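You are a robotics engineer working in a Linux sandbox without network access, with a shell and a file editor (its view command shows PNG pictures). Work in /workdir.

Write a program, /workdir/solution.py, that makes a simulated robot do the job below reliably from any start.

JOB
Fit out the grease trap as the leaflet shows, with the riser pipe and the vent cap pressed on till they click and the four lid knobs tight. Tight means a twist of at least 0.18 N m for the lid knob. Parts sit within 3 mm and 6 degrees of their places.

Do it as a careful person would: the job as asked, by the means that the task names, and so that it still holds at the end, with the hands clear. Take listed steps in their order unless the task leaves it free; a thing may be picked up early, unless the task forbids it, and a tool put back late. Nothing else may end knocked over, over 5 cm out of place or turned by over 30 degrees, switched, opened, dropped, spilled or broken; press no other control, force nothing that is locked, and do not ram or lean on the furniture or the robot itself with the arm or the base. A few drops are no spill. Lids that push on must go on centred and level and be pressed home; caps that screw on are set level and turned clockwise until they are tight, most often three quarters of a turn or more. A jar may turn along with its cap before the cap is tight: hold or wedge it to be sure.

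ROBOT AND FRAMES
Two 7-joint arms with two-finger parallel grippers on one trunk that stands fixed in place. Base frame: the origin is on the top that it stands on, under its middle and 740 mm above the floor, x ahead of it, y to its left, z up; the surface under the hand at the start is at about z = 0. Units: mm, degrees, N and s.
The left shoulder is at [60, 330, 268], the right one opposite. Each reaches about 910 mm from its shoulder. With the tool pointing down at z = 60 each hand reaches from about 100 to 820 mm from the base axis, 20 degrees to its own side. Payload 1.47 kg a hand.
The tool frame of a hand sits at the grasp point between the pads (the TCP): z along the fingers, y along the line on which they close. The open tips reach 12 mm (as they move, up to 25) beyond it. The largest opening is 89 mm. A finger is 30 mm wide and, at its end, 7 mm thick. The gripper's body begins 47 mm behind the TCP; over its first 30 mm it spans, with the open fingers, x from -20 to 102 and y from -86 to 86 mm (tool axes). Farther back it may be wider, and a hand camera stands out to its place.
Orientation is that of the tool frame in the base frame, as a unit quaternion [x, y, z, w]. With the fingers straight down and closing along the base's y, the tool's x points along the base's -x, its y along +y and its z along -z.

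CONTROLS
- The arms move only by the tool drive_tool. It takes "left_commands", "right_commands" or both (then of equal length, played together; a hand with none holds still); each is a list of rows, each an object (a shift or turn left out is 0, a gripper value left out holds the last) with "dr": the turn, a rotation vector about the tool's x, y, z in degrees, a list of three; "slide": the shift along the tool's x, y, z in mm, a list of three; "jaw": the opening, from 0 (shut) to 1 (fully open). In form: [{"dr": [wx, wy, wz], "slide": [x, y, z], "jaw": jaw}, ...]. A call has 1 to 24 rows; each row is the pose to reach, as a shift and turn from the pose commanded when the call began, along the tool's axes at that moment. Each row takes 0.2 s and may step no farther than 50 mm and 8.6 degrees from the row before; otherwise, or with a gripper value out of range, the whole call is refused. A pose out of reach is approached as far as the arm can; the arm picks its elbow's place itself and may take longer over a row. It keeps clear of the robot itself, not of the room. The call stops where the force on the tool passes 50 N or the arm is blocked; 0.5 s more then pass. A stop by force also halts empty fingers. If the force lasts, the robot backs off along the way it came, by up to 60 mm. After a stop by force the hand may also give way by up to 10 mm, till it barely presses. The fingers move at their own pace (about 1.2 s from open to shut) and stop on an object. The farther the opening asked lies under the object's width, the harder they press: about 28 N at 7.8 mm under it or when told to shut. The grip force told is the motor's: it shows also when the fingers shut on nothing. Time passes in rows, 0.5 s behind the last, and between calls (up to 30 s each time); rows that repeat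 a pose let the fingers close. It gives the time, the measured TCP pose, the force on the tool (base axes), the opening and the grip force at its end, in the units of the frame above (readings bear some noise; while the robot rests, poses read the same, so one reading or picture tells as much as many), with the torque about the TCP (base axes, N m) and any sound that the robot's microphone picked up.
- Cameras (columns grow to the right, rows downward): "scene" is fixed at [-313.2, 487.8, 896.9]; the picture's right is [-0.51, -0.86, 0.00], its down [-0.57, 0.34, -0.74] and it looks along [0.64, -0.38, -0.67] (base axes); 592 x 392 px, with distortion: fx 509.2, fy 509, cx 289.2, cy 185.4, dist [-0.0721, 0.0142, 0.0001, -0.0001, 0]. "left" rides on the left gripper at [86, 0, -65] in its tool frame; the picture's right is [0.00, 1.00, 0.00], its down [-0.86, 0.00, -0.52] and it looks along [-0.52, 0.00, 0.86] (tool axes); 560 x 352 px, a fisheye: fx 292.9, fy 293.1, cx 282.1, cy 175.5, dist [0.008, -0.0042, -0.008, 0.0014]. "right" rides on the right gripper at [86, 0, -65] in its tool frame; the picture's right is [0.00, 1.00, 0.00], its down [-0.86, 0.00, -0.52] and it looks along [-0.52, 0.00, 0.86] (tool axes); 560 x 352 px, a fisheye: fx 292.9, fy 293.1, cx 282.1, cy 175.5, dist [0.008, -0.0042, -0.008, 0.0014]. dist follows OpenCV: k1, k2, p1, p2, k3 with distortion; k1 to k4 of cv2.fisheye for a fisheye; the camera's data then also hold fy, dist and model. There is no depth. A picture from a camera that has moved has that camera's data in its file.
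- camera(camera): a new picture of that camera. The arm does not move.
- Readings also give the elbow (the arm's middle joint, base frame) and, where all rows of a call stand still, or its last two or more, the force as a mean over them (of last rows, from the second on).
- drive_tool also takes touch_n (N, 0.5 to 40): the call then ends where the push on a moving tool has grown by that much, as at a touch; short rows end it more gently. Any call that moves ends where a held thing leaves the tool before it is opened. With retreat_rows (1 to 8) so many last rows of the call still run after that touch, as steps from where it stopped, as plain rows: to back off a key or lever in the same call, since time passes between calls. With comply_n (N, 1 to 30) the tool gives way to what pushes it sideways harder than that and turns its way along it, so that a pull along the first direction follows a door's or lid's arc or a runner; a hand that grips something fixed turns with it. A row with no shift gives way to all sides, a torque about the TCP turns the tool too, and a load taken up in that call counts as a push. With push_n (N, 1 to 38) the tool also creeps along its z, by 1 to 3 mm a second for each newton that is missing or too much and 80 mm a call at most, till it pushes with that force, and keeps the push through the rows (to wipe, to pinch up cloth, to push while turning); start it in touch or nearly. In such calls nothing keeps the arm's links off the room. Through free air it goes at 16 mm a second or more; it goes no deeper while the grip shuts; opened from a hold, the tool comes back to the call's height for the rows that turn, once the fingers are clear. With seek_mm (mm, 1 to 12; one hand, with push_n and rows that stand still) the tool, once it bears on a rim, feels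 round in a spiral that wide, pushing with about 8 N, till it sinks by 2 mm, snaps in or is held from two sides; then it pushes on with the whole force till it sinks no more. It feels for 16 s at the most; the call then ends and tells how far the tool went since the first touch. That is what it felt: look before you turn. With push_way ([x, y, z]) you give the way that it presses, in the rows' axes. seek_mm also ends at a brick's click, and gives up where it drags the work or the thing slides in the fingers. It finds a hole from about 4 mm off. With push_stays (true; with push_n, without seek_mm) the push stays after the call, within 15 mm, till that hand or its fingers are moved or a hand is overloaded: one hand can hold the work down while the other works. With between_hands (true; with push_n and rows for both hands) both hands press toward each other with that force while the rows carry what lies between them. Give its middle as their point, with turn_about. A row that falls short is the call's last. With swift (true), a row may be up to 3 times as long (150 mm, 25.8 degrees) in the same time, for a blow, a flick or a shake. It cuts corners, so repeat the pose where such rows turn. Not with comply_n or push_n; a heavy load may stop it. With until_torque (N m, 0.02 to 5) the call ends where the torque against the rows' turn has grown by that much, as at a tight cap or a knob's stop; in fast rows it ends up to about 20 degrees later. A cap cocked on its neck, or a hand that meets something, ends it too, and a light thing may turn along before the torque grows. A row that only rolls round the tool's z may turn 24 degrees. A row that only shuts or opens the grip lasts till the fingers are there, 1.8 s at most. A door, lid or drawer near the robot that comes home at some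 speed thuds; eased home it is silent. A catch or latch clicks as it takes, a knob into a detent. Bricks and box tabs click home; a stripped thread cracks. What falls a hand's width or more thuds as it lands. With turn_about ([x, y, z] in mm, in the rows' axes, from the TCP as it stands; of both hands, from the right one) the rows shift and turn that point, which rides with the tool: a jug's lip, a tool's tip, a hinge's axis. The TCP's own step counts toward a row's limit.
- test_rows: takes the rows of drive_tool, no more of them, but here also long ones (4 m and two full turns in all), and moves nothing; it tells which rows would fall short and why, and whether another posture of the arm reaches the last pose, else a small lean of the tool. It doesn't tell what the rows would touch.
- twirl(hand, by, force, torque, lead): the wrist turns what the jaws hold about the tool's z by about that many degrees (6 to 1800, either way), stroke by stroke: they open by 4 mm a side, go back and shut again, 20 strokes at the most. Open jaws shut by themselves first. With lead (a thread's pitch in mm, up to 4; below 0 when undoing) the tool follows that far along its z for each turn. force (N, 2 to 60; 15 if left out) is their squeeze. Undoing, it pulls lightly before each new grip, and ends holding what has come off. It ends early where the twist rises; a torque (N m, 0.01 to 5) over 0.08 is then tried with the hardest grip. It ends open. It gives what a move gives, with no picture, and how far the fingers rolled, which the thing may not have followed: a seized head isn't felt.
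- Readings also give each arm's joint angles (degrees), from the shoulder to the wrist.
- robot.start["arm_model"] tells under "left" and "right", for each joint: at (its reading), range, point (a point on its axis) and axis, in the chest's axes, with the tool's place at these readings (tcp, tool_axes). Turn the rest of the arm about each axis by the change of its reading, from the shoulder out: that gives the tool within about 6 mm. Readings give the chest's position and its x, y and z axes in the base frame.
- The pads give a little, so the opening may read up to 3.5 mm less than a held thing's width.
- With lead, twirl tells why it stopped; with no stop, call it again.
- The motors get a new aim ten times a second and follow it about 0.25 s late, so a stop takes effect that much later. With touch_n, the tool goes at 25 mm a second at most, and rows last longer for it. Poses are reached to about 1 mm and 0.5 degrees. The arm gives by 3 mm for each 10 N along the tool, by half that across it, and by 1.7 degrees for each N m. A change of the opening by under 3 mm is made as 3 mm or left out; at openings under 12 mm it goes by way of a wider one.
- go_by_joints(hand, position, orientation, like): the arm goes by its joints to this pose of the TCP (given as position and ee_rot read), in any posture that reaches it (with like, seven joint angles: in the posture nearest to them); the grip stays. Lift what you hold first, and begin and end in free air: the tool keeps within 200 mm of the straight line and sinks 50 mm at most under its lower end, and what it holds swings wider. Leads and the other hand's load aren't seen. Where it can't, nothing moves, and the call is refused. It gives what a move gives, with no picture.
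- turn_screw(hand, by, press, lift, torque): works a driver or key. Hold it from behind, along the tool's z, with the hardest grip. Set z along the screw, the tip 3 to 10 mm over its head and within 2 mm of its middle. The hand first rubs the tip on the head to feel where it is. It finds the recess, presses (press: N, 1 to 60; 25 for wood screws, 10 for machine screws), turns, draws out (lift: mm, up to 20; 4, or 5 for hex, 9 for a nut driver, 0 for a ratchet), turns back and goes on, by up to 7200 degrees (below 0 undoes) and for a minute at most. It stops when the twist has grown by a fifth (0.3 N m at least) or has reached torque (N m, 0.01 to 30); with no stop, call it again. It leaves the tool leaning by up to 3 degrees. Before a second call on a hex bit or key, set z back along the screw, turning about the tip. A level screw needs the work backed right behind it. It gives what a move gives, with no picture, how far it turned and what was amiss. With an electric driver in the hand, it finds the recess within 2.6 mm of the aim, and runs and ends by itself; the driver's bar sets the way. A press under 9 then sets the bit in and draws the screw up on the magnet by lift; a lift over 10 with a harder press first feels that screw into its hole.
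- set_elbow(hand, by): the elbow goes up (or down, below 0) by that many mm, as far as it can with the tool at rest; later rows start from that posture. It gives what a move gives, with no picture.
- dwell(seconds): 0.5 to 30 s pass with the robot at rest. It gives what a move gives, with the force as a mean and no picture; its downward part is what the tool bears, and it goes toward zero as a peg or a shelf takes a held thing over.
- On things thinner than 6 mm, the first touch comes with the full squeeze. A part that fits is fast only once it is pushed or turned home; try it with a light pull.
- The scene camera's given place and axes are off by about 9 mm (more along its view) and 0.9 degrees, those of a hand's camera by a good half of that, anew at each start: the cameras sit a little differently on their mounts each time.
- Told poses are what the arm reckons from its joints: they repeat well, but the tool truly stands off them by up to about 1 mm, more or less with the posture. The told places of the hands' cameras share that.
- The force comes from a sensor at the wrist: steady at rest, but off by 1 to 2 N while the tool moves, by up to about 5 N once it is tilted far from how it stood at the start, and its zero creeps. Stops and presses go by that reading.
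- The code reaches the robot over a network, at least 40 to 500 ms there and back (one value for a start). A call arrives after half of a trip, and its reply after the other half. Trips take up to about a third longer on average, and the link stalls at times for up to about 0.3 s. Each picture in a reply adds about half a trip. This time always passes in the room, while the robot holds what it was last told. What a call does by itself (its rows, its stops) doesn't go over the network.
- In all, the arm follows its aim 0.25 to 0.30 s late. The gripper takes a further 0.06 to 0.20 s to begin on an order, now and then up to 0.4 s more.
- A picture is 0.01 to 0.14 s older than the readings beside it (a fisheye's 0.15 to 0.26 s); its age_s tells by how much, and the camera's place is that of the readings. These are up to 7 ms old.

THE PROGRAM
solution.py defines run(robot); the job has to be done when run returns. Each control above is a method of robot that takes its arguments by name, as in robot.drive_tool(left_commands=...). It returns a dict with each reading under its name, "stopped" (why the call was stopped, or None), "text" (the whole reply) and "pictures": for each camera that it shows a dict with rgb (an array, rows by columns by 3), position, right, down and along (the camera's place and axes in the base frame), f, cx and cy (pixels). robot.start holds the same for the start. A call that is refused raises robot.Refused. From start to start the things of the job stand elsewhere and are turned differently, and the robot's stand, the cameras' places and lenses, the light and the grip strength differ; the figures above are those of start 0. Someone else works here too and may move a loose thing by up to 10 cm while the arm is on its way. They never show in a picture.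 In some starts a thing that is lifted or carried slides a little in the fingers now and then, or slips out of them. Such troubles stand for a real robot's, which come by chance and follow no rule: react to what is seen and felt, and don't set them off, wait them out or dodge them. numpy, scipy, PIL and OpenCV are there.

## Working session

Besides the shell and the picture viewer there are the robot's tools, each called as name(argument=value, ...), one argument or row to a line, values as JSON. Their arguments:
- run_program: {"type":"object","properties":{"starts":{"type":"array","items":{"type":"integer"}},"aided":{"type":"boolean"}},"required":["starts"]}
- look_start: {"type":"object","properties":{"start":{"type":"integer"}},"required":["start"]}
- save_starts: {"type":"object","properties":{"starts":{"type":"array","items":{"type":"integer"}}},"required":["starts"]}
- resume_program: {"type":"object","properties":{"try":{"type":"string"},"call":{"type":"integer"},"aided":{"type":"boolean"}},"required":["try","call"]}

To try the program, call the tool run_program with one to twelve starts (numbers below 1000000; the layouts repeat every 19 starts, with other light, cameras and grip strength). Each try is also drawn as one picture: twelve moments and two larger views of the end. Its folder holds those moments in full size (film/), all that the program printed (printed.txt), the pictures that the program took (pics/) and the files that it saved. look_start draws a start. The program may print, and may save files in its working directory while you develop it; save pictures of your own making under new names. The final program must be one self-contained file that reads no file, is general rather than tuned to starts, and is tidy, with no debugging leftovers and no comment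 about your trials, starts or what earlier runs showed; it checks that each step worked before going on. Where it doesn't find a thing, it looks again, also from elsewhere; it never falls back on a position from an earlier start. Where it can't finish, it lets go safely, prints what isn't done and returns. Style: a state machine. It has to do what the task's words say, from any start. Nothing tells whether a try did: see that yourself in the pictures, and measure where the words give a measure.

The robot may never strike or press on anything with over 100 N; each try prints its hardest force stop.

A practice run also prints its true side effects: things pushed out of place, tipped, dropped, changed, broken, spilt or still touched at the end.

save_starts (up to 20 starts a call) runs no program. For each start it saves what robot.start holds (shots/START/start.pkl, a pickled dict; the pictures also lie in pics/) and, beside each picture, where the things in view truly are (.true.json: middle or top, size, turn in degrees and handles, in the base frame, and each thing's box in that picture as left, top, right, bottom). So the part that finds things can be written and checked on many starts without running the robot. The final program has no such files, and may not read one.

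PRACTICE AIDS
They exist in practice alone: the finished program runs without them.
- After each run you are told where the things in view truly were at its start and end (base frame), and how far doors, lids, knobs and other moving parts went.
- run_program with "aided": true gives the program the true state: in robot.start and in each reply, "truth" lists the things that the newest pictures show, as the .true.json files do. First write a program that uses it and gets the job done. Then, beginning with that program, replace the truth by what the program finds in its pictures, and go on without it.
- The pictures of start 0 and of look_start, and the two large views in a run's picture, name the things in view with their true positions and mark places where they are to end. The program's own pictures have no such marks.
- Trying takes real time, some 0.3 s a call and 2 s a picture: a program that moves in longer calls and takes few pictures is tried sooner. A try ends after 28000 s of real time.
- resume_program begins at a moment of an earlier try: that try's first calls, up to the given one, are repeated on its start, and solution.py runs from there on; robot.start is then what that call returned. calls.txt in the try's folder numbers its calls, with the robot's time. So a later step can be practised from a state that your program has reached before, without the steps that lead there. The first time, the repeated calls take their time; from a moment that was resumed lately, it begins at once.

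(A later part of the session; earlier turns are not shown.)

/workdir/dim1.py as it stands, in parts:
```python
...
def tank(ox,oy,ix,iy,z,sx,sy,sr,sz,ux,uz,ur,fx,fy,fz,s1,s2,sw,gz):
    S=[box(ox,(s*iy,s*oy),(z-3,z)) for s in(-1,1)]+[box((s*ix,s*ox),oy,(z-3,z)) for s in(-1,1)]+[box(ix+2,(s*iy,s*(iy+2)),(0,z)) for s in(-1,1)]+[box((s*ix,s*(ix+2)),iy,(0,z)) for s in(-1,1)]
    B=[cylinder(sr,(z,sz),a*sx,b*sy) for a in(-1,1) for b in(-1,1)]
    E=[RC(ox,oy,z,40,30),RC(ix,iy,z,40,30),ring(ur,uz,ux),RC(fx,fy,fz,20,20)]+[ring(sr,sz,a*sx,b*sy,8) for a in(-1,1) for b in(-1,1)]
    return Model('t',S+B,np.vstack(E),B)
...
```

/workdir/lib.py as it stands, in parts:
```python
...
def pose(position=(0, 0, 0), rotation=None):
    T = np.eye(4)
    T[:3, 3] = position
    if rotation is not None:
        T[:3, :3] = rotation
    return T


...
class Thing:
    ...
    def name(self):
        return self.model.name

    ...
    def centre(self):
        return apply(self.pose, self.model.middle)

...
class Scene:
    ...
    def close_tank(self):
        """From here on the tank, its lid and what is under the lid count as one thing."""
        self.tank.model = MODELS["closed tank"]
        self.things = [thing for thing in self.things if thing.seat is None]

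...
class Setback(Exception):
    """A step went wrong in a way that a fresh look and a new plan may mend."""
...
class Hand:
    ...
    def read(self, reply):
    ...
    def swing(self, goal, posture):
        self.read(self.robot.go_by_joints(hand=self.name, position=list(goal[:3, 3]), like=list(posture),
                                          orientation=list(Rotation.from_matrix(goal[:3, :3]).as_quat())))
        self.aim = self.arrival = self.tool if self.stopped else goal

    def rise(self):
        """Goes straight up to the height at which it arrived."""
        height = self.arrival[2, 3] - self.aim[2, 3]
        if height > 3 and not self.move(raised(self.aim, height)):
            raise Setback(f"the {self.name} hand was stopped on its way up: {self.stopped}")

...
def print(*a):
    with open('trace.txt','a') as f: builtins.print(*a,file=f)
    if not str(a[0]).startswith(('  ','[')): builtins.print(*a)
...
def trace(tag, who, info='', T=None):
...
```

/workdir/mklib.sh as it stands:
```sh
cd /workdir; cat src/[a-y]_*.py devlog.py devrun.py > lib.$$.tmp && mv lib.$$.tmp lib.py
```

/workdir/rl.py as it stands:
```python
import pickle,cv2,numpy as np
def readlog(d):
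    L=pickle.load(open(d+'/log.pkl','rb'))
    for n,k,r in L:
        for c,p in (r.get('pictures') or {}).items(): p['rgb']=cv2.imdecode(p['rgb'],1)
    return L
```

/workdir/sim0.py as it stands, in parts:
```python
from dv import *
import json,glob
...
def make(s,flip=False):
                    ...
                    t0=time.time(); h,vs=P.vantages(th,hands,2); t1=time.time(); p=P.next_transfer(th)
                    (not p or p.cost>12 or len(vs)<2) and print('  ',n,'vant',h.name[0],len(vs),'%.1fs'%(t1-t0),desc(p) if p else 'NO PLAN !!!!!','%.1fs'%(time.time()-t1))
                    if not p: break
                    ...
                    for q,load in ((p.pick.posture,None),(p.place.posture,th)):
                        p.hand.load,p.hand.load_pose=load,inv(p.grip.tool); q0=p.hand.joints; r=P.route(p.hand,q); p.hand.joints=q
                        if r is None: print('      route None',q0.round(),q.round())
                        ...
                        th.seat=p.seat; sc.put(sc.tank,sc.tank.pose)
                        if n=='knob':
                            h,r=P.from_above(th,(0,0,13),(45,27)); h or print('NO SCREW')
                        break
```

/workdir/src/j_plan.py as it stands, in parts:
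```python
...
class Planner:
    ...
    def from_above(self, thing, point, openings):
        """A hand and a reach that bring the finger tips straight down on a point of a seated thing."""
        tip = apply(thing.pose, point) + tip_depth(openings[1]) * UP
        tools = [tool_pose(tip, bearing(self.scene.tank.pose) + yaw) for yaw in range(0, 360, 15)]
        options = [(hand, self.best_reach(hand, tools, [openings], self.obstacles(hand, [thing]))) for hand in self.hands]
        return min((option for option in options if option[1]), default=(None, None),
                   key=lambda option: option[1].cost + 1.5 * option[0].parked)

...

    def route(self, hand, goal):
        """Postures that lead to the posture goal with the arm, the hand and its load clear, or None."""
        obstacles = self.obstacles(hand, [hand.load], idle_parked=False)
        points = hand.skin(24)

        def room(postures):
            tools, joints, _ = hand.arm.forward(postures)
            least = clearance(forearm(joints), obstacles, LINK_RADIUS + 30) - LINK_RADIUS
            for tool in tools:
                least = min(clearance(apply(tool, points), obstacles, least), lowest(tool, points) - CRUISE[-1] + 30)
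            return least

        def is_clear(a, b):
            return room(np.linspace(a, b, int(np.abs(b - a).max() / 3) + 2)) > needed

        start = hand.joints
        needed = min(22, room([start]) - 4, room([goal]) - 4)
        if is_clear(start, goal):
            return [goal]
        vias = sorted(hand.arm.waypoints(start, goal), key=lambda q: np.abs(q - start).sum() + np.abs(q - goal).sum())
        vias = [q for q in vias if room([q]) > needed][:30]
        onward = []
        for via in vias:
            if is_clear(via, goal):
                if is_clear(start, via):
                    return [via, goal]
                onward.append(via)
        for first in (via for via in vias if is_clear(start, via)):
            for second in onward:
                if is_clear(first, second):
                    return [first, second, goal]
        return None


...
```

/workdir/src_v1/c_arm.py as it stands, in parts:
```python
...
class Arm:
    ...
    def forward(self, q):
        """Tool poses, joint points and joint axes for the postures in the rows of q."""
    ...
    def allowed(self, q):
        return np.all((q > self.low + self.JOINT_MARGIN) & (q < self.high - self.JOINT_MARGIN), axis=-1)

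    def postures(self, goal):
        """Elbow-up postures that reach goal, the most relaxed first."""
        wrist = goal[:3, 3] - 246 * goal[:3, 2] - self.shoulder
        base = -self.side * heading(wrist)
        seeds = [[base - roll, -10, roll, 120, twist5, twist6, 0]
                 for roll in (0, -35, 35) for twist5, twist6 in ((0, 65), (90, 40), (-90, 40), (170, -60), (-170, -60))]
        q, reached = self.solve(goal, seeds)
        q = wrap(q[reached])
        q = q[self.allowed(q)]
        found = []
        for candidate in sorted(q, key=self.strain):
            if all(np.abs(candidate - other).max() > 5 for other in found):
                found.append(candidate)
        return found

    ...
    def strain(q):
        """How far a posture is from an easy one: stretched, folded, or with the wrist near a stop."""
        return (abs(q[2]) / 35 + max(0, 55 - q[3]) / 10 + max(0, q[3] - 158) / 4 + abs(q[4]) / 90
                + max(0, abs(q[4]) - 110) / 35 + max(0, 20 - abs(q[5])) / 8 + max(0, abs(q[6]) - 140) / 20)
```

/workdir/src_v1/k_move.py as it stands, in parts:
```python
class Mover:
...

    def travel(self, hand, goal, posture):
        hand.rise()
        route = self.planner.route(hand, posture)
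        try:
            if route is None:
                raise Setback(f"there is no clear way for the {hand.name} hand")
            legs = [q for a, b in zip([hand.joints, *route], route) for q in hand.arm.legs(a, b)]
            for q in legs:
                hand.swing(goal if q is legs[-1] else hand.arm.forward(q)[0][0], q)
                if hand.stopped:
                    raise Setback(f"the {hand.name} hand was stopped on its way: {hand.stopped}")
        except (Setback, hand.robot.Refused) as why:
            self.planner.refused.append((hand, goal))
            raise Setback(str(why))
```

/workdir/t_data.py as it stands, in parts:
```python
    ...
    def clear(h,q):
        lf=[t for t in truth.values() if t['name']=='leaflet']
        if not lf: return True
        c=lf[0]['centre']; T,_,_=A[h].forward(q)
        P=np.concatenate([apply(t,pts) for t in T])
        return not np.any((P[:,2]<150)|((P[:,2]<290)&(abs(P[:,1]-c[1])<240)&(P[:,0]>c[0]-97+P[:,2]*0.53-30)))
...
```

```bash
cd /workdir && cat > ed.py <<'E'
def edit(p,*pairs):
    p='/workdir/'+p; s=open(p).read()
    for a,b in pairs:
        assert s.count(a)==1,(p,a,s.count(a))
        s=s.replace(a,b)
    open(p,'w').write(s)
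E
python3 - <<'E'
from ed import edit
edit('src/c_arm.py',
('''        return np.all((q > self.low + self.JOINT_MARGIN) & (q < self.high - self.JOINT_MARGIN), axis=-1)''',
'''        """Within the joints' ranges, and with the wrist not flipped over."""
        inside = (q > self.low + self.JOINT_MARGIN) & (q < self.high - self.JOINT_MARGIN)
        return np.all(inside, axis=-1) & (np.abs(q[..., 4]) < 118) & (q[..., 5] > -45)'''),
('''((0, 65), (90, 40), (-90, 40), (170, -60), (-170, -60))''','''((0, 65), (80, 40), (-80, 40), (0, -20))'''),
('''abs(q[4]) / 90
                + max(0, abs(q[4]) - 110) / 35 + max(0, 20 - abs(q[5])) / 8''','''abs(q[4]) / 90
                + max(0, 20 - abs(q[5])) / 8'''))
edit('src/j_plan.py',
('''    def route(self, hand, goal):
        """Postures that lead to the posture goal with the arm, the hand and its load clear, or None."""''',
'''    def routes(self, hand, goal):
        """Lists of postures that lead to the posture goal with the arm, the hand and its load clear."""'''),
('''            return [goal]
        vias''','''            yield [goal]
        vias'''),
('''                    return [via, goal]
''','''                    yield [via, goal]
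'''),
('''                if is_clear(first, second):
                    return [first, second, goal]
        return None
''','''                if is_clear(first, second):
                    yield [first, second, goal]
'''))
s=open('src/k_move.py').read()
s=s[:s.index('    def travel')]+'''    def travel(self, hand, goal, posture):
        """Goes by the joints, and by another route where the robot refuses one."""
        hand.rise()
        for attempt in range(3):
            route = next(itertools.islice(self.planner.routes(hand, posture), attempt, None), None)
            if route and self.follow(hand, route, goal):
                return
        self.planner.refused.append((hand, goal))
        raise Setback(f"there is no clear way for the {hand.name} hand")

    @staticmethod
    def follow(hand, route, goal):
        legs = [q for a, b in zip([hand.joints, *route], route) for q in hand.arm.legs(a, b)]
        for q in legs:
            try:
                hand.swing(goal if q is legs[-1] else hand.arm.forward(q)[0][0], q)
            except hand.robot.Refused:
                trace('refused', hand, (hand.joints.round(), np.round(q)))
                return False
            if hand.stopped:
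                raise Setback(f"the {hand.name} hand was stopped on its way: {hand.stopped}")
        return True
'''
open('src/k_move.py','w').write(s)
edit('sim0.py',("r=P.route(p.hand,q)","r=next(P.routes(p.hand,q),None)"),("(not p or p.cost>12 or len(vs)<2)","(not p or p.cost>11 or len(vs)<2 or k>1 or (k and n!='riser'))"),
("                        if n=='knob':\n                            h,r=P.from_above(th,(0,0,13),(45,27)); h or print('NO SCREW')","                        if n=='lid': sc.close_tank()\n                        if n in('knob','cap','riser'):\n                            h,r=P.from_above(th,(0,0,{'knob':7,'cap':18.5,'riser':52}[n]),{'knob':(44,27),'cap':(0,0),'riser':(25,25)}[n]); h or print('NO SCREW',n)"))
E
sh mklib.sh; (timeout 560 python3 sim0.py 0 1 2 3 4 5 6 7 8 9 > s1.txt 2>&1 &  sleep 2; timeout 560 python3 sim0.py 10 11 12 13 14 15 16 17 18 > s2.txt 2>&1; wait); cat s1.txt s2.txt | grep -v "\[\]$" | cut -c1-150; grep -c START s1.txt s2.txt
```

```text
s1.txt:0
s2.txt:0
```

```bash
cd /workdir && rm -f trace.txt; sed -i 's/^from dv import \*/from dv import *\nimport functools; print=functools.partial(print,flush=True)/' sim0.py; grep -n "print=" dv.py; time timeout 200 python3 sim0.py 0
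```

```text
4:import builtins,lib; print=lib.print=builtins.print
START 0 0 []
   knob vant l 2 0.3s l lean-30 cost 13.3(6.7,3.6) op46 5.9s
START 0 1 []
real	0m29.748s
user	0m29.439s
sys	0m0.127s
```

```bash
cd /workdir && export OMP_NUM_THREADS=1 OPENBLAS_NUM_THREADS=1; (timeout 570 python3 sim0.py 1 2 3 4 5 6 7 8 9 > s1.txt 2>&1 &  sleep 2; timeout 570 python3 sim0.py 10 11 12 13 14 15 16 17 18 > s2.txt 2>&1; wait); cat s1.txt s2.txt | awk '/^START/{s=$2" "$3; if($4!="[]")print; next}{print s":"$0}' | cut -c1-150; grep -c START s1.txt s2.txt
```

```text
1 0:   outlet baffle vant l 2 0.2s l lean0 cost 11.4(1.6,8.4) op31 0.2s
1 1:   riser vant l 2 0.1s l lean45 cost 11.1(4.0,2.2) op56 ->spot [148. 492.] t0 5.7s
2 0:   riser vant r 2 0.2s r lean-90 cost 25.0(6.9,6.6) op58 ->spot [ 102. -144.] t89 16.7s
2 0:   riser vant r 2 0.3s r lean45 cost 12.3(5.6,2.2) op56 ->spot [580.  96.] t0 11.4s
2 0:   riser vant r 2 0.2s l lean0 cost 5.0(1.6,2.8) op56 0.9s
2 0:   knob vant l 2 0.2s l lean30 cost 13.7(6.6,3.6) op46 5.7s
2 0:   knob vant l 2 0.2s NO PLAN !!!!! 4.9s
2 1:   riser vant r 2 0.3s l lean-75 cost 22.9(8.7,4.2) op56 ->spot [580.  96.] t0 11.5s
3 1:   riser vant l 2 0.2s l lean90 cost 14.0(2.1,1.4) op71 ->spot [578. 252.] t89 19.9s
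3 1:   riser vant l 2 0.2s l lean-60 cost 12.9(5.5,1.4) op56 ->spot [604. 252.] t0 4.3s
3 1:   riser vant l 2 0.2s l lean0 cost 3.8(1.7,2.1) op56 0.2s
4 0:   riser vant l 2 0.2s r lean90 cost 15.7(3.7,2.6) op56 ->spot [554. 108.] t89 11.9s
4 0:   riser vant r 2 0.2s l lean-60 cost 15.1(7.0,1.6) op56 ->spot [580. 108.] t0 9.4s
4 0:   riser vant l 2 0.2s l lean0 cost 4.5(1.7,2.8) op56 0.9s
4 0:   knob vant l 2 0.2s NO PLAN !!!!! 5.2s
4 1:   riser vant l 2 0.2s r lean-90 cost 16.8(3.6,1.7) op58 ->spot [554. 108.] t89 8.5s
4 1:   riser vant r 2 0.2s l lean-60 cost 15.1(7.0,1.6) op56 ->spot [580. 108.] t0 9.4s
4 1:   riser vant l 2 0.2s l lean0 cost 4.5(1.7,2.8) op56 0.9s
5 0:   riser vant l 2 0.3s l lean-120 cost 24.3(4.5,5.3) op58 ->spot [  2. 156.] t89 6.0s
5 0:   riser vant l 2 0.3s l lean45 cost 13.4(6.5,2.3) op56 ->spot [520. 324.] t0 9.5s
5 0:   riser vant l 2 0.2s l lean0 cost 4.2(1.4,2.8) op56 0.4s
5 0:   knob vant l 2 0.2s l lean30 cost 15.4(6.8,5.6) op46 ->spot [ 28. 156.] t0 22.5s
5 0:   knob vant l 2 0.2s r lean30 cost 13.3(3.6,6.1) op46 5.5s
5 0:NO SCREW knob
5 1:   riser vant l 2 0.3s l lean-60 cost 13.4(5.2,1.8) op56 ->spot [544. 252.] t0 8.7s
6 0:   riser vant l 2 0.2s l lean45 cost 12.8(4.9,2.9) op56 ->spot [172. 564.] t0 6.4s
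6 0:   outlet baffle vant l 2 0.2s l lean0 cost 12.5(1.1,9.8) op31 0.2s
6 1:   riser vant l 2 0.2s l lean90 cost 23.3(8.3,3.5) op58 ->spot [146. 564.] t89 7.4s
6 1:   riser vant l 2 0.2s l lean-15 cost 9.2(4.3,1.9) op56 0.7s
7 0:   outlet baffle vant l 2 0.3s l lean0 cost 11.5(1.2,8.8) op31 0.5s
7 0:   knob vant l 2 0.2s NO PLAN !!!!! 4.9s
7 1:   riser vant l 2 0.2s l lean-105 cost 17.1(1.9,2.1) op58 ->spot [578. 204.] t89 9.9s
7 1:   riser vant l 2 0.2s l lean-60 cost 14.5(7.0,1.5) op56 ->spot [604. 276.] t0 13.0s
7 1:   riser vant l 2 0.1s l lean0 cost 5.7(1.6,4.1) op56 0.8s
8 0:   riser vant l 2 0.2s r lean90 cost 19.4(5.1,1.8) op71 ->spot [ 150. -132.] t89 16.4s
8 0:   riser vant r 2 0.3s r lean45 cost 13.0(6.5,2.0) op56 ->spot [ 124. -132.] t0 12.4s
8 0:   riser vant r 2 0.3s l lean15 cost 6.4(1.3,1.7) op56 1.4s
9 0:   riser vant l 2 0.2s l lean-75 cost 21.3(7.1,4.1) op56 ->spot [604. 324.] t0 18.6s
9 0:   knob vant l 2 0.2s l lean30 cost 11.7(5.8,2.9) op46 5.1s
9 1:   riser vant l 2 0.2s l lean75 cost 21.1(4.4,8.8) op56 ->spot [ 26. 156.] t89 28.3s
9 1:   riser vant l 2 0.3s l lean45 cost 12.6(5.8,2.3) op56 ->spot [604. 324.] t0 20.7s
9 1:   riser vant l 2 0.1s l lean0 cost 3.5(1.4,2.1) op56 0.2s
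10 0:   riser vant l 2 0.2s l lean-90 cost 27.9(11.1,7.3) op56 ->spot [ 14. 156.] t89 19.1s
10 0:   riser vant l 2 0.3s l lean45 cost 12.9(6.2,2.3) op56 ->spot [604. 360.] t0 18.2s
10 0:   riser vant l 2 0.1s l lean0 cost 3.2(1.2,1.9) op56 0.2s
10 0:   knob vant l 2 0.2s NO PLAN !!!!! 1.1s
10 1:   riser vant l 2 0.2s l lean90 cost 29.0(10.2,7.3) op58 ->spot [ 14. 156.] t89 17.7s
10 1:   riser vant l 2 0.3s l lean45 cost 12.9(6.2,2.3) op56 ->spot [604. 360.] t0 18.6s
10 1:   riser vant l 2 0.1s l lean0 cost 3.2(1.2,1.9) op56 0.2s
11 0:   riser vant r 2 0.3s r lean90 cost 21.4(3.5,5.4) op71 ->spot [ 124. -158.] t89 17.1s
11 0:   riser vant r 2 0.3s r lean-60 cost 11.9(2.9,3.0) op56 ->spot [  40. -576.] t0 15.3s
11 0:   riser vant r 2 0.1s r lean-15 cost 8.1(2.8,2.3) op56 1.0s
11 0:   outlet baffle vant r 2 0.3s l lean0 cost 11.7(0.9,8.8) op31 0.5s
11 0:   knob vant l 2 0.2s l lean30 cost 12.1(6.1,3.0) op46 6.0s
11 0:   knob vant l 2 0.2s l lean30 cost 11.9(5.9,3.0) op46 5.3s
11 1:   riser vant r 2 0.2s l lean-90 cost 18.6(4.7,4.4) op56 ->spot [ 124. -158.] t89 31.2s
11 1:   riser vant l 2 0.3s r lean-60 cost 12.4(2.9,3.0) op56 ->spot [  40. -576.] t0 15.4s
11 1:   riser vant r 2 0.1s r lean-15 cost 8.1(2.8,2.3) op56 0.9s
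12 0:   riser vant l 2 0.3s l lean-75 cost 22.7(8.6,4.1) op56 ->spot [604. 336.] t0 8.4s
12 0:   outlet baffle vant l 2 0.2s l lean0 cost 11.4(1.5,8.4) op31 0.7s
12 0:   knob vant l 2 0.2s l lean-30 cost 13.3(6.3,3.4) op46 6.5s
12 1:   riser vant l 2 0.3s l lean90 cost 26.9(11.1,3.3) op61 ->spot [ 74. 156.] t89 4.5s
12 1:   riser vant l 2 0.1s l lean0 cost 3.0(1.4,1.6) op56 0.2s
13 0:   outlet baffle vant l 2 0.2s l lean0 cost 12.7(1.5,9.6) op31 0.2s
13 0:   knob vant l 2 0.2s NO PLAN !!!!! 5.6s
13 1:   riser vant l 2 0.1s l lean75 cost 11.5(1.5,2.0) op56 ->spot [578. 552.] t89 16.5s
13 1:   riser vant l 2 0.1s l lean-75 cost 15.7(2.0,4.2) op56 ->spot [604. 408.] t0 7.7s
13 1:   riser vant l 2 0.1s l lean15 cost 7.0(1.4,2.6) op56 0.7s
14 0:   riser vant l 2 0.2s l lean90 cost 20.8(4.6,6.7) op56 ->spot [138. 144.] t89 22.7s
14 0:   riser vant l 2 0.3s l lean45 cost 13.2(6.7,2.1) op56 ->spot [112. 144.] t0 12.3s
14 0:   riser vant l 2 0.3s r lean15 cost 8.1(2.7,1.9) op56 1.3s
14 0:   outlet baffle vant l 2 0.2s l lean0 cost 11.0(1.6,7.9) op31 0.4s
14 0:   knob vant l 2 0.1s l lean15 cost 11.8(6.0,2.0) op46 4.1s
14 1:   riser vant l 2 0.2s l lean-60 cost 13.4(5.4,1.5) op56 ->spot [604. 408.] t0 20.0s
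15 0:   riser vant l 2 0.2s r lean90 cost 17.3(3.1,1.8) op71 ->spot [ 150. -132.] t89 13.2s
15 0:   riser vant r 2 0.3s r lean45 cost 13.0(6.5,2.0) op56 ->spot [ 124. -132.] t0 12.3s
15 0:   riser vant r 2 0.3s l lean15 cost 6.4(1.3,1.7) op56 1.6s
15 0:   knob vant l 2 0.2s l lean30 cost 12.9(6.3,3.5) op46 4.7s
15 1:   riser vant l 2 0.2s r lean90 cost 19.2(2.8,3.9) op71 ->spot [ 150. -132.] t89 12.4s
15 1:   riser vant r 2 0.3s r lean45 cost 13.0(6.5,2.0) op56 ->spot [ 124. -132.] t0 11.5s
15 1:   riser vant r 2 0.3s l lean15 cost 6.4(1.3,1.7) op56 1.5s
16 0:   riser vant l 2 0.3s l lean90 cost 22.3(5.6,6.2) op71 ->spot [206. 324.] t89 10.2s
16 0:   riser vant l 2 0.2s l lean0 cost 3.9(1.1,2.8) op56 0.2s
16 0:   knob vant l 2 0.2s NO PLAN !!!!! 5.1s
16 1:   riser vant l 2 0.3s l lean90 cost 22.7(5.6,6.6) op71 ->spot [206. 324.] t89 4.3s
16 1:   riser vant l 2 0.2s l lean0 cost 3.9(1.1,2.8) op56 0.2s
17 0:   riser vant l 2 0.1s l lean-75 cost 20.3(6.2,4.2) op56 ->spot [604. 300.] t0 6.1s
s1.txt:18
s2.txt:15
```

```bash
cd /workdir && cat > tmp1.py <<'E'
from sim0 import *
for s in range(19):
    sc,hands,P=make(s)
    print(s,'tank',sc.tank.pose[:2,3],[(t.name[:3],t.centre[:2].round().tolist(),round(float(np.hypot(*(abs(t.centre[:2])-(60,330)))))) for t in sc.things if t.pose is not None and t.name in('knob','cap','riser') and np.hypot(*(abs(t.centre[:2])-(60,330)))<250])
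E
OMP_NUM_THREADS=1 python3 tmp1.py
```

```text
0 tank [335. -60.] [('kno', [236.0, 443.0], 209), ('kno', [199.0, 313.0], 140)]
1 tank [335. 240.] [('kno', [35.0, 551.0], 222)]
2 tank [ 285. -210.] [('kno', [174.0, 112.0], 246), ('kno', [166.0, 270.0], 122), ('kno', [45.0, 228.0], 103)]
3 tank [ 335. -160.] [('kno', [233.0, 181.0], 228)]
4 tank [ 285. -210.] [('kno', [75.0, 228.0], 103), ('kno', [233.0, 279.0], 180), ('kno', [36.0, -116.0], 215)]
5 tank [ 285. -210.] [('ris', [114.0, 180.0], 159), ('kno', [214.0, 205.0], 198), ('kno', [18.0, -96.0], 238), ('kno', [182.0, 300.0], 126)]
6 tank [335. 340.] [('ris', [167.0, 481.0], 185)]
7 tank [ 335. -210.] [('kno', [30.0, 117.0], 215), ('kno', [117.0, 250.0], 98)]
8 tank [ 335. -160.] [('kno', [16.0, 128.0], 207), ('kno', [259.0, 218.0], 228)]
9 tank [ 335. -160.] [('ris', [278.0, 347.0], 219), ('kno', [154.0, 237.0], 132)]
10 tank [335. -60.] [('kno', [159.0, 355.0], 102), ('kno', [161.0, 102.0], 249)]
11 tank [ 335. -210.] [('kno', [187.0, 253.0], 149), ('kno', [105.0, 174.0], 162)]
12 tank [310. -92.] [('ris', [271.0, 298.0], 213), ('kno', [206.0, 309.0], 148)]
13 tank [295. 131.] [('kno', [79.0, 542.0], 213), ('kno', [73.0, 246.0], 85), ('kno', [309.0, 336.0], 249)]
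14 tank [335. -10.] [('kno', [251.0, 182.0], 242), ('kno', [157.0, 468.0], 169), ('kno', [250.0, 389.0], 199), ('cap', [287.0, 295.0], 230)]
15 tank [ 335. -160.] [('kno', [194.0, 216.0], 176), ('kno', [42.0, 199.0], 132), ('kno', [282.0, 356.0], 224)]
16 tank [ 285. -210.] [('ris', [217.0, 277.0], 166), ('kno', [95.0, 236.0], 100)]
17 tank [287. -54.] [('kno', [261.0, 356.0], 203), ('kno', [121.0, 116.0], 223), ('kno', [258.0, 303.0], 200)]
18 tank [ 335. -160.] [('kno', [271.0, 196.0], 250), ('kno', [243.0, 249.0], 200)]
```

```bash
cd /workdir && python3 - <<'E'
import cv2,numpy as np
f=['runs/014_start19/film/'+n for n in ('00_0s.png','01_23s.png','04_136s.png','07_287s.png','09_443s.png','10_561s.png')]
ims=[cv2.imread(x) for x in f]; print(ims[0].shape)
cv2.imwrite('v.png',np.vstack([np.hstack(ims[k:k+2]) for k in (0,2,4)]))
E
```

```text
(400, 640, 3)
```

View /workdir/v.png

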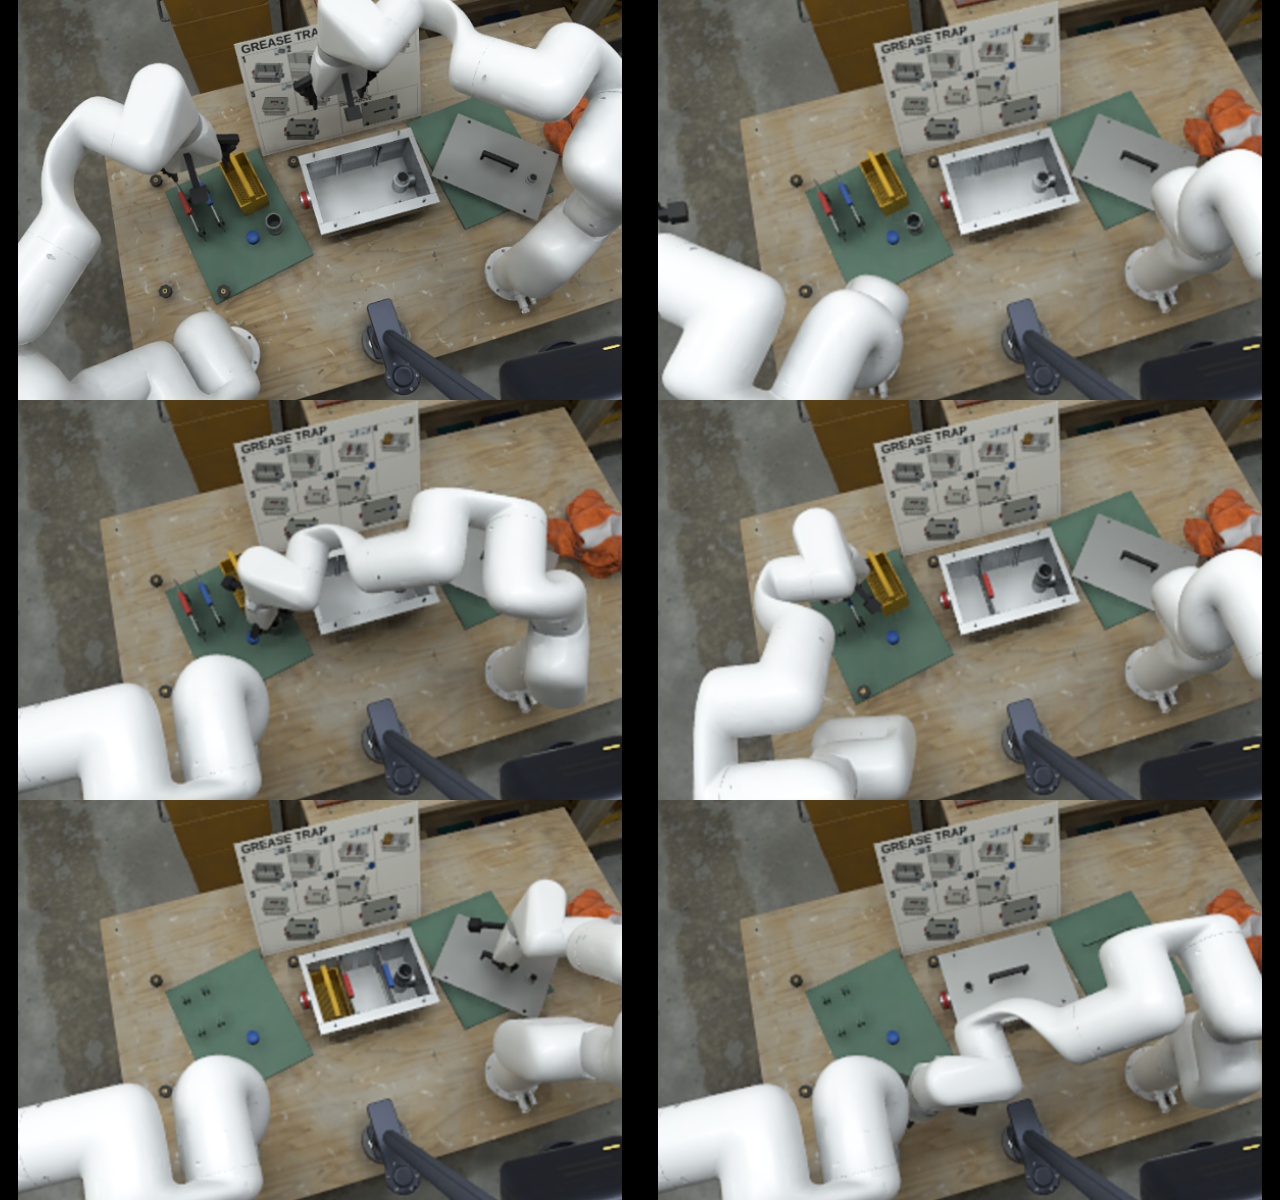

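```bash
cd /workdir && ls && wc -l src/* && cat src/a_geom.py src/b_shapes.py src/c_arm.py
```

```text
T38.pkl
base0.py
build.sh
cal0.py
cal1.py
cal2.py
cal3.py
cal_0.pkl
cal_1.pkl
cal_10.pkl
cal_13.pkl
cal_17.pkl
cal_3.pkl
cal_4.pkl
cal_5.pkl
cal_6.pkl
cal_7.pkl
cfg.txt
col.py
det1.py
det2.py
det3.py
devlog.py
devrun.py
dim1.py
dim2.py
dim3.py
dv.py
dv2.py
ed.py
inh.py
lib.py
m0.png
m12.png
m18.png
m6.png
meas.py
mklib.sh
mont.py
om.py
pics
refs.py
rl.py
runs
s1.txt
s2.txt
shots
sim0.py
solution.py
src
src_v1
start0
t_data.py
t_man1.py
t_man2.py
t_meas.py
t_settle.py
t_survey.py
tl.py
tmp1.py
v.png
v2.png
x_hand.py
   91 src/a_geom.py
  156 src/b_shapes.py
  101 src/c_arm.py
  228 src/d_view.py
   80 src/e_fit.py
  158 src/f_parts.py
  166 src/g_find.py
  117 src/h_scene.py
  101 src/i_hand.py
  283 src/j_plan.py
   42 src/k_move.py
  207 src/l_eyes.py
  323 src/m_job.py
 2053 total
import itertools
from dataclasses import dataclass, field, replace
from enum import Enum, auto
from functools import cached_property, lru_cache

import cv2
import numpy as np
from scipy import ndimage
from scipy.optimize import least_squares
from scipy.spatial.transform import Rotation

HANDS = ("left", "right")
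UP = np.array([0.0, 0.0, 1.0])


# ---------------------------------------------------------------------------
# Poses (4 x 4 matrices; mm and degrees)
# ---------------------------------------------------------------------------

def pose(position=(0, 0, 0), rotation=None):
    T = np.eye(4)
    T[:3, 3] = position
    if rotation is not None:
        T[:3, :3] = rotation
    return T


def shift(x=0.0, y=0.0, z=0.0):
    return pose((x, y, z))


def turn(x=0.0, y=0.0, z=0.0):
    return pose(rotation=Rotation.from_rotvec((x, y, z), degrees=True).as_matrix())


def twist(six):
    return shift(*six[:3]) @ turn(*six[3:6])


def inv(T):
    return pose(-T[:3, :3].T @ T[:3, 3], T[:3, :3].T)


def apply(T, points):
    return np.asarray(points, float) @ T[:3, :3].T + T[:3, 3]


def rotvec(T):
    return Rotation.from_matrix(T[:3, :3]).as_rotvec(degrees=True)


def unit(v):
    v = np.asarray(v, float)
    return v / np.maximum(np.linalg.norm(v, axis=-1, keepdims=True), 1e-9)


def angle_between(a, b):
    return float(np.degrees(np.arccos(np.clip(unit(a) @ unit(b), -1, 1))))


def ramp(value, low, high):
    return np.clip((value - low) / (high - low), 0, 1)


def heading(v):
    return float(np.degrees(np.arctan2(v[1], v[0])))


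def wrap(angle, period=360.0):
    return (angle + period / 2) % period - period / 2


def flat(x, y, z=0.0, yaw=0.0):
    return shift(x, y, z) @ turn(z=yaw)


def tool_pose(position, yaw, pitch=0.0):
    """Fingers down, the camera looking toward yaw; pitch swings the fingers that way too."""
    return pose(position) @ turn(z=yaw) @ turn(y=180 - pitch)


def raised(T, height):
    return shift(z=height) @ T


def tilt(T):
    return angle_between(T[:3, 2], UP)


def bearing(T):
    return wrap(heading(T[:3, 1]) - 90)


# ---------------------------------------------------------------------------
# Solids, for hiding and for keeping clear
# ---------------------------------------------------------------------------

@dataclass
class Solid:
    """A box, or a cylinder about its z."""
    frame: np.ndarray
    half: np.ndarray
    round: bool = False

    def moved(self, T):
        return Solid(T @ self.frame, self.half, self.round)

    def distance(self, points):
        p = np.abs((points - self.frame[:3, 3]) @ self.frame[:3, :3])
        if self.round:
            d = np.stack([np.hypot(p[..., 0], p[..., 1]) - self.half[0], p[..., 2] - self.half[2]], axis=-1)
        else:
            d = p - self.half
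        return np.linalg.norm(np.maximum(d, 0), axis=-1) + np.minimum(d.max(axis=-1), 0)

    def hides(self, points, eye, grow=0.0):
        """Which of the points this solid, made larger by grow, hides from eye."""
        origin = (eye - self.frame[:3, 3]) @ self.frame[:3, :3]
        way = (points - eye) @ self.frame[:3, :3] + 1e-9
        half = np.maximum(self.half + grow, 0.2)
        a, b = (-half - origin) / way, (half - origin) / way
        enter, leave = np.minimum(a, b).max(axis=-1), np.maximum(a, b).min(axis=-1)
        if self.round:
            square = way[..., 0] ** 2 + way[..., 1] ** 2
            middle = -(way[..., :2] @ origin[:2]) / square
            reach = np.sqrt(np.maximum(middle ** 2 - (origin[:2] @ origin[:2] - half[0] ** 2) / square, 0))
            enter, leave = np.maximum(enter, middle - reach), np.minimum(leave, middle + reach)
        return np.maximum(enter, 0) < np.minimum(leave, 1)

    def skin(self, step):
        """Points on the surface, about step apart."""
        ticks = [np.linspace(-h, h, int(np.ceil(2 * h / step)) + 1) for h in self.half]
        p = np.stack(np.meshgrid(*ticks, indexing="ij"), axis=-1).reshape(-1, 3)
        p = p[np.any(np.abs(p) > self.half - 1e-6, axis=1)]
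        if self.round:
            p[:, :2] = unit(p[:, :2]) * np.abs(p[:, :2]).max(axis=1, keepdims=True)
        return apply(self.frame, p)


def box(x, y, z):
    """A box from its ranges; a single number n stands for -n to n."""
    low, high = np.array([(-r, r) if np.isscalar(r) else sorted(r) for r in (x, y, z)], float).T
    return Solid(pose((low + high) / 2), (high - low) / 2)


def cylinder(radius, z, x=0.0, y=0.0):
    return Solid(shift(x, y, (z[0] + z[1]) / 2), np.array([radius, radius, (z[1] - z[0]) / 2]), True)


def rod(a, b, radius):
    a, b = np.array(a, float), np.array(b, float)
    axis = Rotation.align_vectors([b - a], [UP])[0].as_matrix()
    return Solid(pose((a + b) / 2, axis), np.array([radius, radius, np.linalg.norm(b - a) / 2]), True)


def moved(solids, T):
    return [solid.moved(T) for solid in solids]


def skin(solids, step):
    return np.concatenate([solid.skin(step) for solid in solids])


def clearance(points, solids, limit=40.0):
    """The least distance from the points to the solids and the table, up to limit."""
    points = points.reshape(-1, 3)
    low, high = points.min(axis=0), points.max(axis=0)
    least = limit
    for solid in solids:
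        centre, extent = solid.frame[:3, 3], np.abs(solid.frame[:3, :3]) @ solid.half + least
        if np.all((centre + extent > low) & (centre - extent < high)):
            near = points[np.all(np.abs(points - centre) < extent, axis=1)]
            if len(near):
                least = min(least, solid.distance(near).min())
    return least


# ---------------------------------------------------------------------------
# Edges, as rows of a point and the edge's direction there
# ---------------------------------------------------------------------------

def line(a, b, step=4.0):
    a, b = np.array(a, float), np.array(b, float)
    count = max(2, int(np.linalg.norm(b - a) / step))
    share = (np.arange(count)[:, None] + 0.5) / count
    return np.hstack([a + share * (b - a), np.tile(unit(b - a), (count, 1))])


def rectangle(x, y, z, step=4.0):
    corners = [(-x, -y, z), (x, -y, z), (x, y, z), (-x, y, z)]
    return np.vstack([line(corners[i - 1], corners[i], step) for i in range(4)])


def ring(radius, z, x=0.0, y=0.0, count=32):
    a = np.linspace(0, 2 * np.pi, count, endpoint=False)
    return np.column_stack([x + radius * np.cos(a), y + radius * np.sin(a), z + 0 * a, -np.sin(a), np.cos(a), 0 * a])


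def wireframe(solid, step=3.0):
    edges = []
    for axis in range(3):
        for signs in itertools.product((-1, 1), repeat=2):
            ends = [np.insert(signs, axis, end) * solid.half for end in (-1, 1)]
            edges.append(line(*apply(solid.frame, ends), step))
    return np.vstack(edges)


def flanks(solid, eye, step=2.0):
    """The two straight outlines of a cylinder as seen from eye."""
    local = apply(inv(solid.frame), eye)
    radius, length = solid.half[0], solid.half[2]
    spread = np.arccos(min(1.0, radius / max(np.hypot(*local[:2]), 1e-6)))
    edges = []
    for a in np.arctan2(local[1], local[0]) + np.array([-spread, spread]):
        ends = [(radius * np.cos(a), radius * np.sin(a), z) for z in (-length, length)]
        edges.append(line(*apply(solid.frame, ends), step))
    return np.vstack(edges)


# ---------------------------------------------------------------------------
# The gripper, in its tool frame
# ---------------------------------------------------------------------------

FULL_OPENING = 88.9
NOMINAL_MOUNT = shift(86, 0, -65) @ turn(y=-31.2) @ turn(z=90)


def tip_depth(opening):
    """How far the finger tips reach beyond the TCP; they swing on 55 mm links."""
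    return float(np.sqrt(55 ** 2 - (opening / 2 - 8.5) ** 2) - 29.8)


def fingers(opening):
    inner, tip = opening / 2, tip_depth(opening)
    knuckle = np.interp(opening, (0, 40, 89), (54, 71, 87))
    solids = []
    for s in (-1, 1):
        solids += [box(16, (s * inner, s * (inner + 7.5)), (tip - 14, tip)),
                   box(16, (s * inner, s * (inner + 14)), (tip - 42, tip - 14)),
                   box(14, (s * inner, s * (inner + 25)), (tip - 75, tip - 42)),
                   box(11, (s * inner, s * (inner + 37)), (tip - 75, tip - 51)),
                   box(9, (s * inner, s * knuckle), (tip - 100, tip - 59))]
    return solids


PALM = [box(24, 54, (-160, -46)), box(31, 42, (-100, -52)), box(38, 42, (-160, -100)), box((-62, -31), 19, (-122, -82)),
        rod((37, 0, -125), (86, 0, -92), 7), cylinder(53, (-250, -160)), box(15, 16, (-28, 2)).moved(NOMINAL_MOUNT)]


# ---------------------------------------------------------------------------
# Arm kinematics
# ---------------------------------------------------------------------------

class Arm:
    """Forward and inverse kinematics of one arm, for many postures at once."""

    JOINT_MARGIN = np.array([5, 5, 5, 7, 3, 5, 8])

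    def __init__(self, start, hand):
        model = start["arm_model"][hand]
        chest = pose(start["chest position"], np.array(start["chest axes"]).T)
        self.side = 1 if hand == "left" else -1
        self.reference = np.array(model["at"])
        self.low, self.high = np.array(model["range"]).T
        self.points = apply(chest, model["point"])
        self.axes = unit(np.array(model["axis"]) @ chest[:3, :3].T)
        self.tool = chest @ pose(model["tcp"], Rotation.from_matrix(np.array(model["tool_axes"]).T).as_matrix())
        self.shoulder = self.points[0]
        self.cross = np.array([np.cross(np.eye(3), axis) for axis in self.axes])
        self.rest_pose = tool_pose((60, 680 * self.side, 400), -90 * self.side)
        self.rest_posture = self.postures(self.rest_pose)[0]

    def forward(self, q):
        """Tool poses, joint points and joint axes for the postures in the rows of q."""
        q = np.atleast_2d(q)
        angle = np.radians(q - self.reference)[..., None, None]
        steps = np.eye(3) + np.sin(angle) * self.cross + (1 - np.cos(angle)) * (self.cross @ self.cross)
        R, t = np.tile(np.eye(3), (len(q), 1, 1)), np.zeros((len(q), 3))
        points, axes = np.empty((len(q), 7, 3)), np.empty((len(q), 7, 3))
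        for j in range(7):
            points[:, j], axes[:, j] = R @ self.points[j] + t, R @ self.axes[j]
            R = R @ steps[:, j]
            t = points[:, j] - R @ self.points[j]
        T = np.tile(np.eye(4), (len(q), 1, 1))
        T[:, :3, :3], T[:, :3, 3] = R, t
        return T @ self.tool, points, axes

    def solve(self, goal, seeds, rounds=40):
        """The postures for goal that the seeds lead to; the upper arm's roll stays as seeded."""
        q = np.array(np.atleast_2d(seeds), float)
        for _ in range(rounds):
            T, points, axes = self.forward(q)
            spin = Rotation.from_matrix(goal[:3, :3] @ T[:, :3, :3].transpose(0, 2, 1)).as_rotvec()
            error = np.hstack([goal[:3, 3] - T[:, :3, 3], 300 * spin])
            if np.abs(error).max() < 0.2:
                break
            J = np.concatenate([np.cross(axes, T[:, None, :3, 3] - points), 300 * axes], axis=2)
            J[:, 2] = 0
            step = np.degrees(J @ np.linalg.solve(J.transpose(0, 2, 1) @ J + 100 * np.eye(6), error[..., None]))[..., 0]
            q += step / np.maximum(1, np.abs(step).max(axis=1, keepdims=True) / 30)
        return q, np.abs(error).max(axis=1) < 1

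    def allowed(self, q):
        """Within the joints' ranges, and with the wrist not flipped over."""
        inside = (q > self.low + self.JOINT_MARGIN) & (q < self.high - self.JOINT_MARGIN)
        return np.all(inside, axis=-1) & (np.abs(q[..., 4]) < 118) & (q[..., 5] > -45)

    def postures(self, goal):
        """Elbow-up postures that reach goal, the most relaxed first."""
        wrist = goal[:3, 3] - 246 * goal[:3, 2] - self.shoulder
        base = -self.side * heading(wrist)
        seeds = [[base - roll, -10, roll, 120, twist5, twist6, 0]
                 for roll in (0, -35, 35) for twist5, twist6 in ((0, 65), (80, 40), (-80, 40), (0, -20))]
        q, reached = self.solve(goal, seeds)
        q = wrap(q[reached])
        q = q[self.allowed(q)]
        found = []
        for candidate in sorted(q, key=self.strain):
            if all(np.abs(candidate - other).max() > 5 for other in found):
                found.append(candidate)
        return found

    def legs(self, start, goal):
        """Splits a move by the joints until the tool stays near a straight line on each part."""
        path = self.forward(np.linspace(start, goal, 9))[0][:, :3, 3]
        bulge = np.linalg.norm(path - np.linspace(path[0], path[-1], 9), axis=1).max()
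        if bulge < 130 and path[:, 2].min() > min(path[0, 2], path[-1, 2]) - 30:
            return [goal]
        middle = (start + goal) / 2
        return self.legs(start, middle) + self.legs(middle, goal)

    def waypoints(self, start, goal):
        """Postures with the hand held high, between and beside two others."""
        found = []
        for share, swing, (shoulder, elbow) in itertools.product(
                (0, 0.25, 0.5, 0.75, 1), (0, -25, 25), ((-25, 115), (-10, 95), (-35, 130), (5, 70), (-20, 90))):
            q = start + share * (goal - start)
            found.append([q[0] + swing + q[2], shoulder, 0, elbow, 0, 180 - shoulder - elbow, q[6]])
            if abs(q[4]) > 30:
                found.append([q[0] + swing, shoulder, q[2], elbow, *q[4:]])
        found = np.array(found)
        return found[self.allowed(found)]

    @staticmethod
    def strain(q):
        """How far a posture is from an easy one: stretched, folded, or with the wrist near a stop."""
        return (abs(q[2]) / 35 + max(0, 55 - q[3]) / 10 + max(0, q[3] - 158) / 4 + abs(q[4]) / 90
                + max(0, 20 - abs(q[5])) / 8 + max(0, abs(q[6]) - 140) / 20)
```

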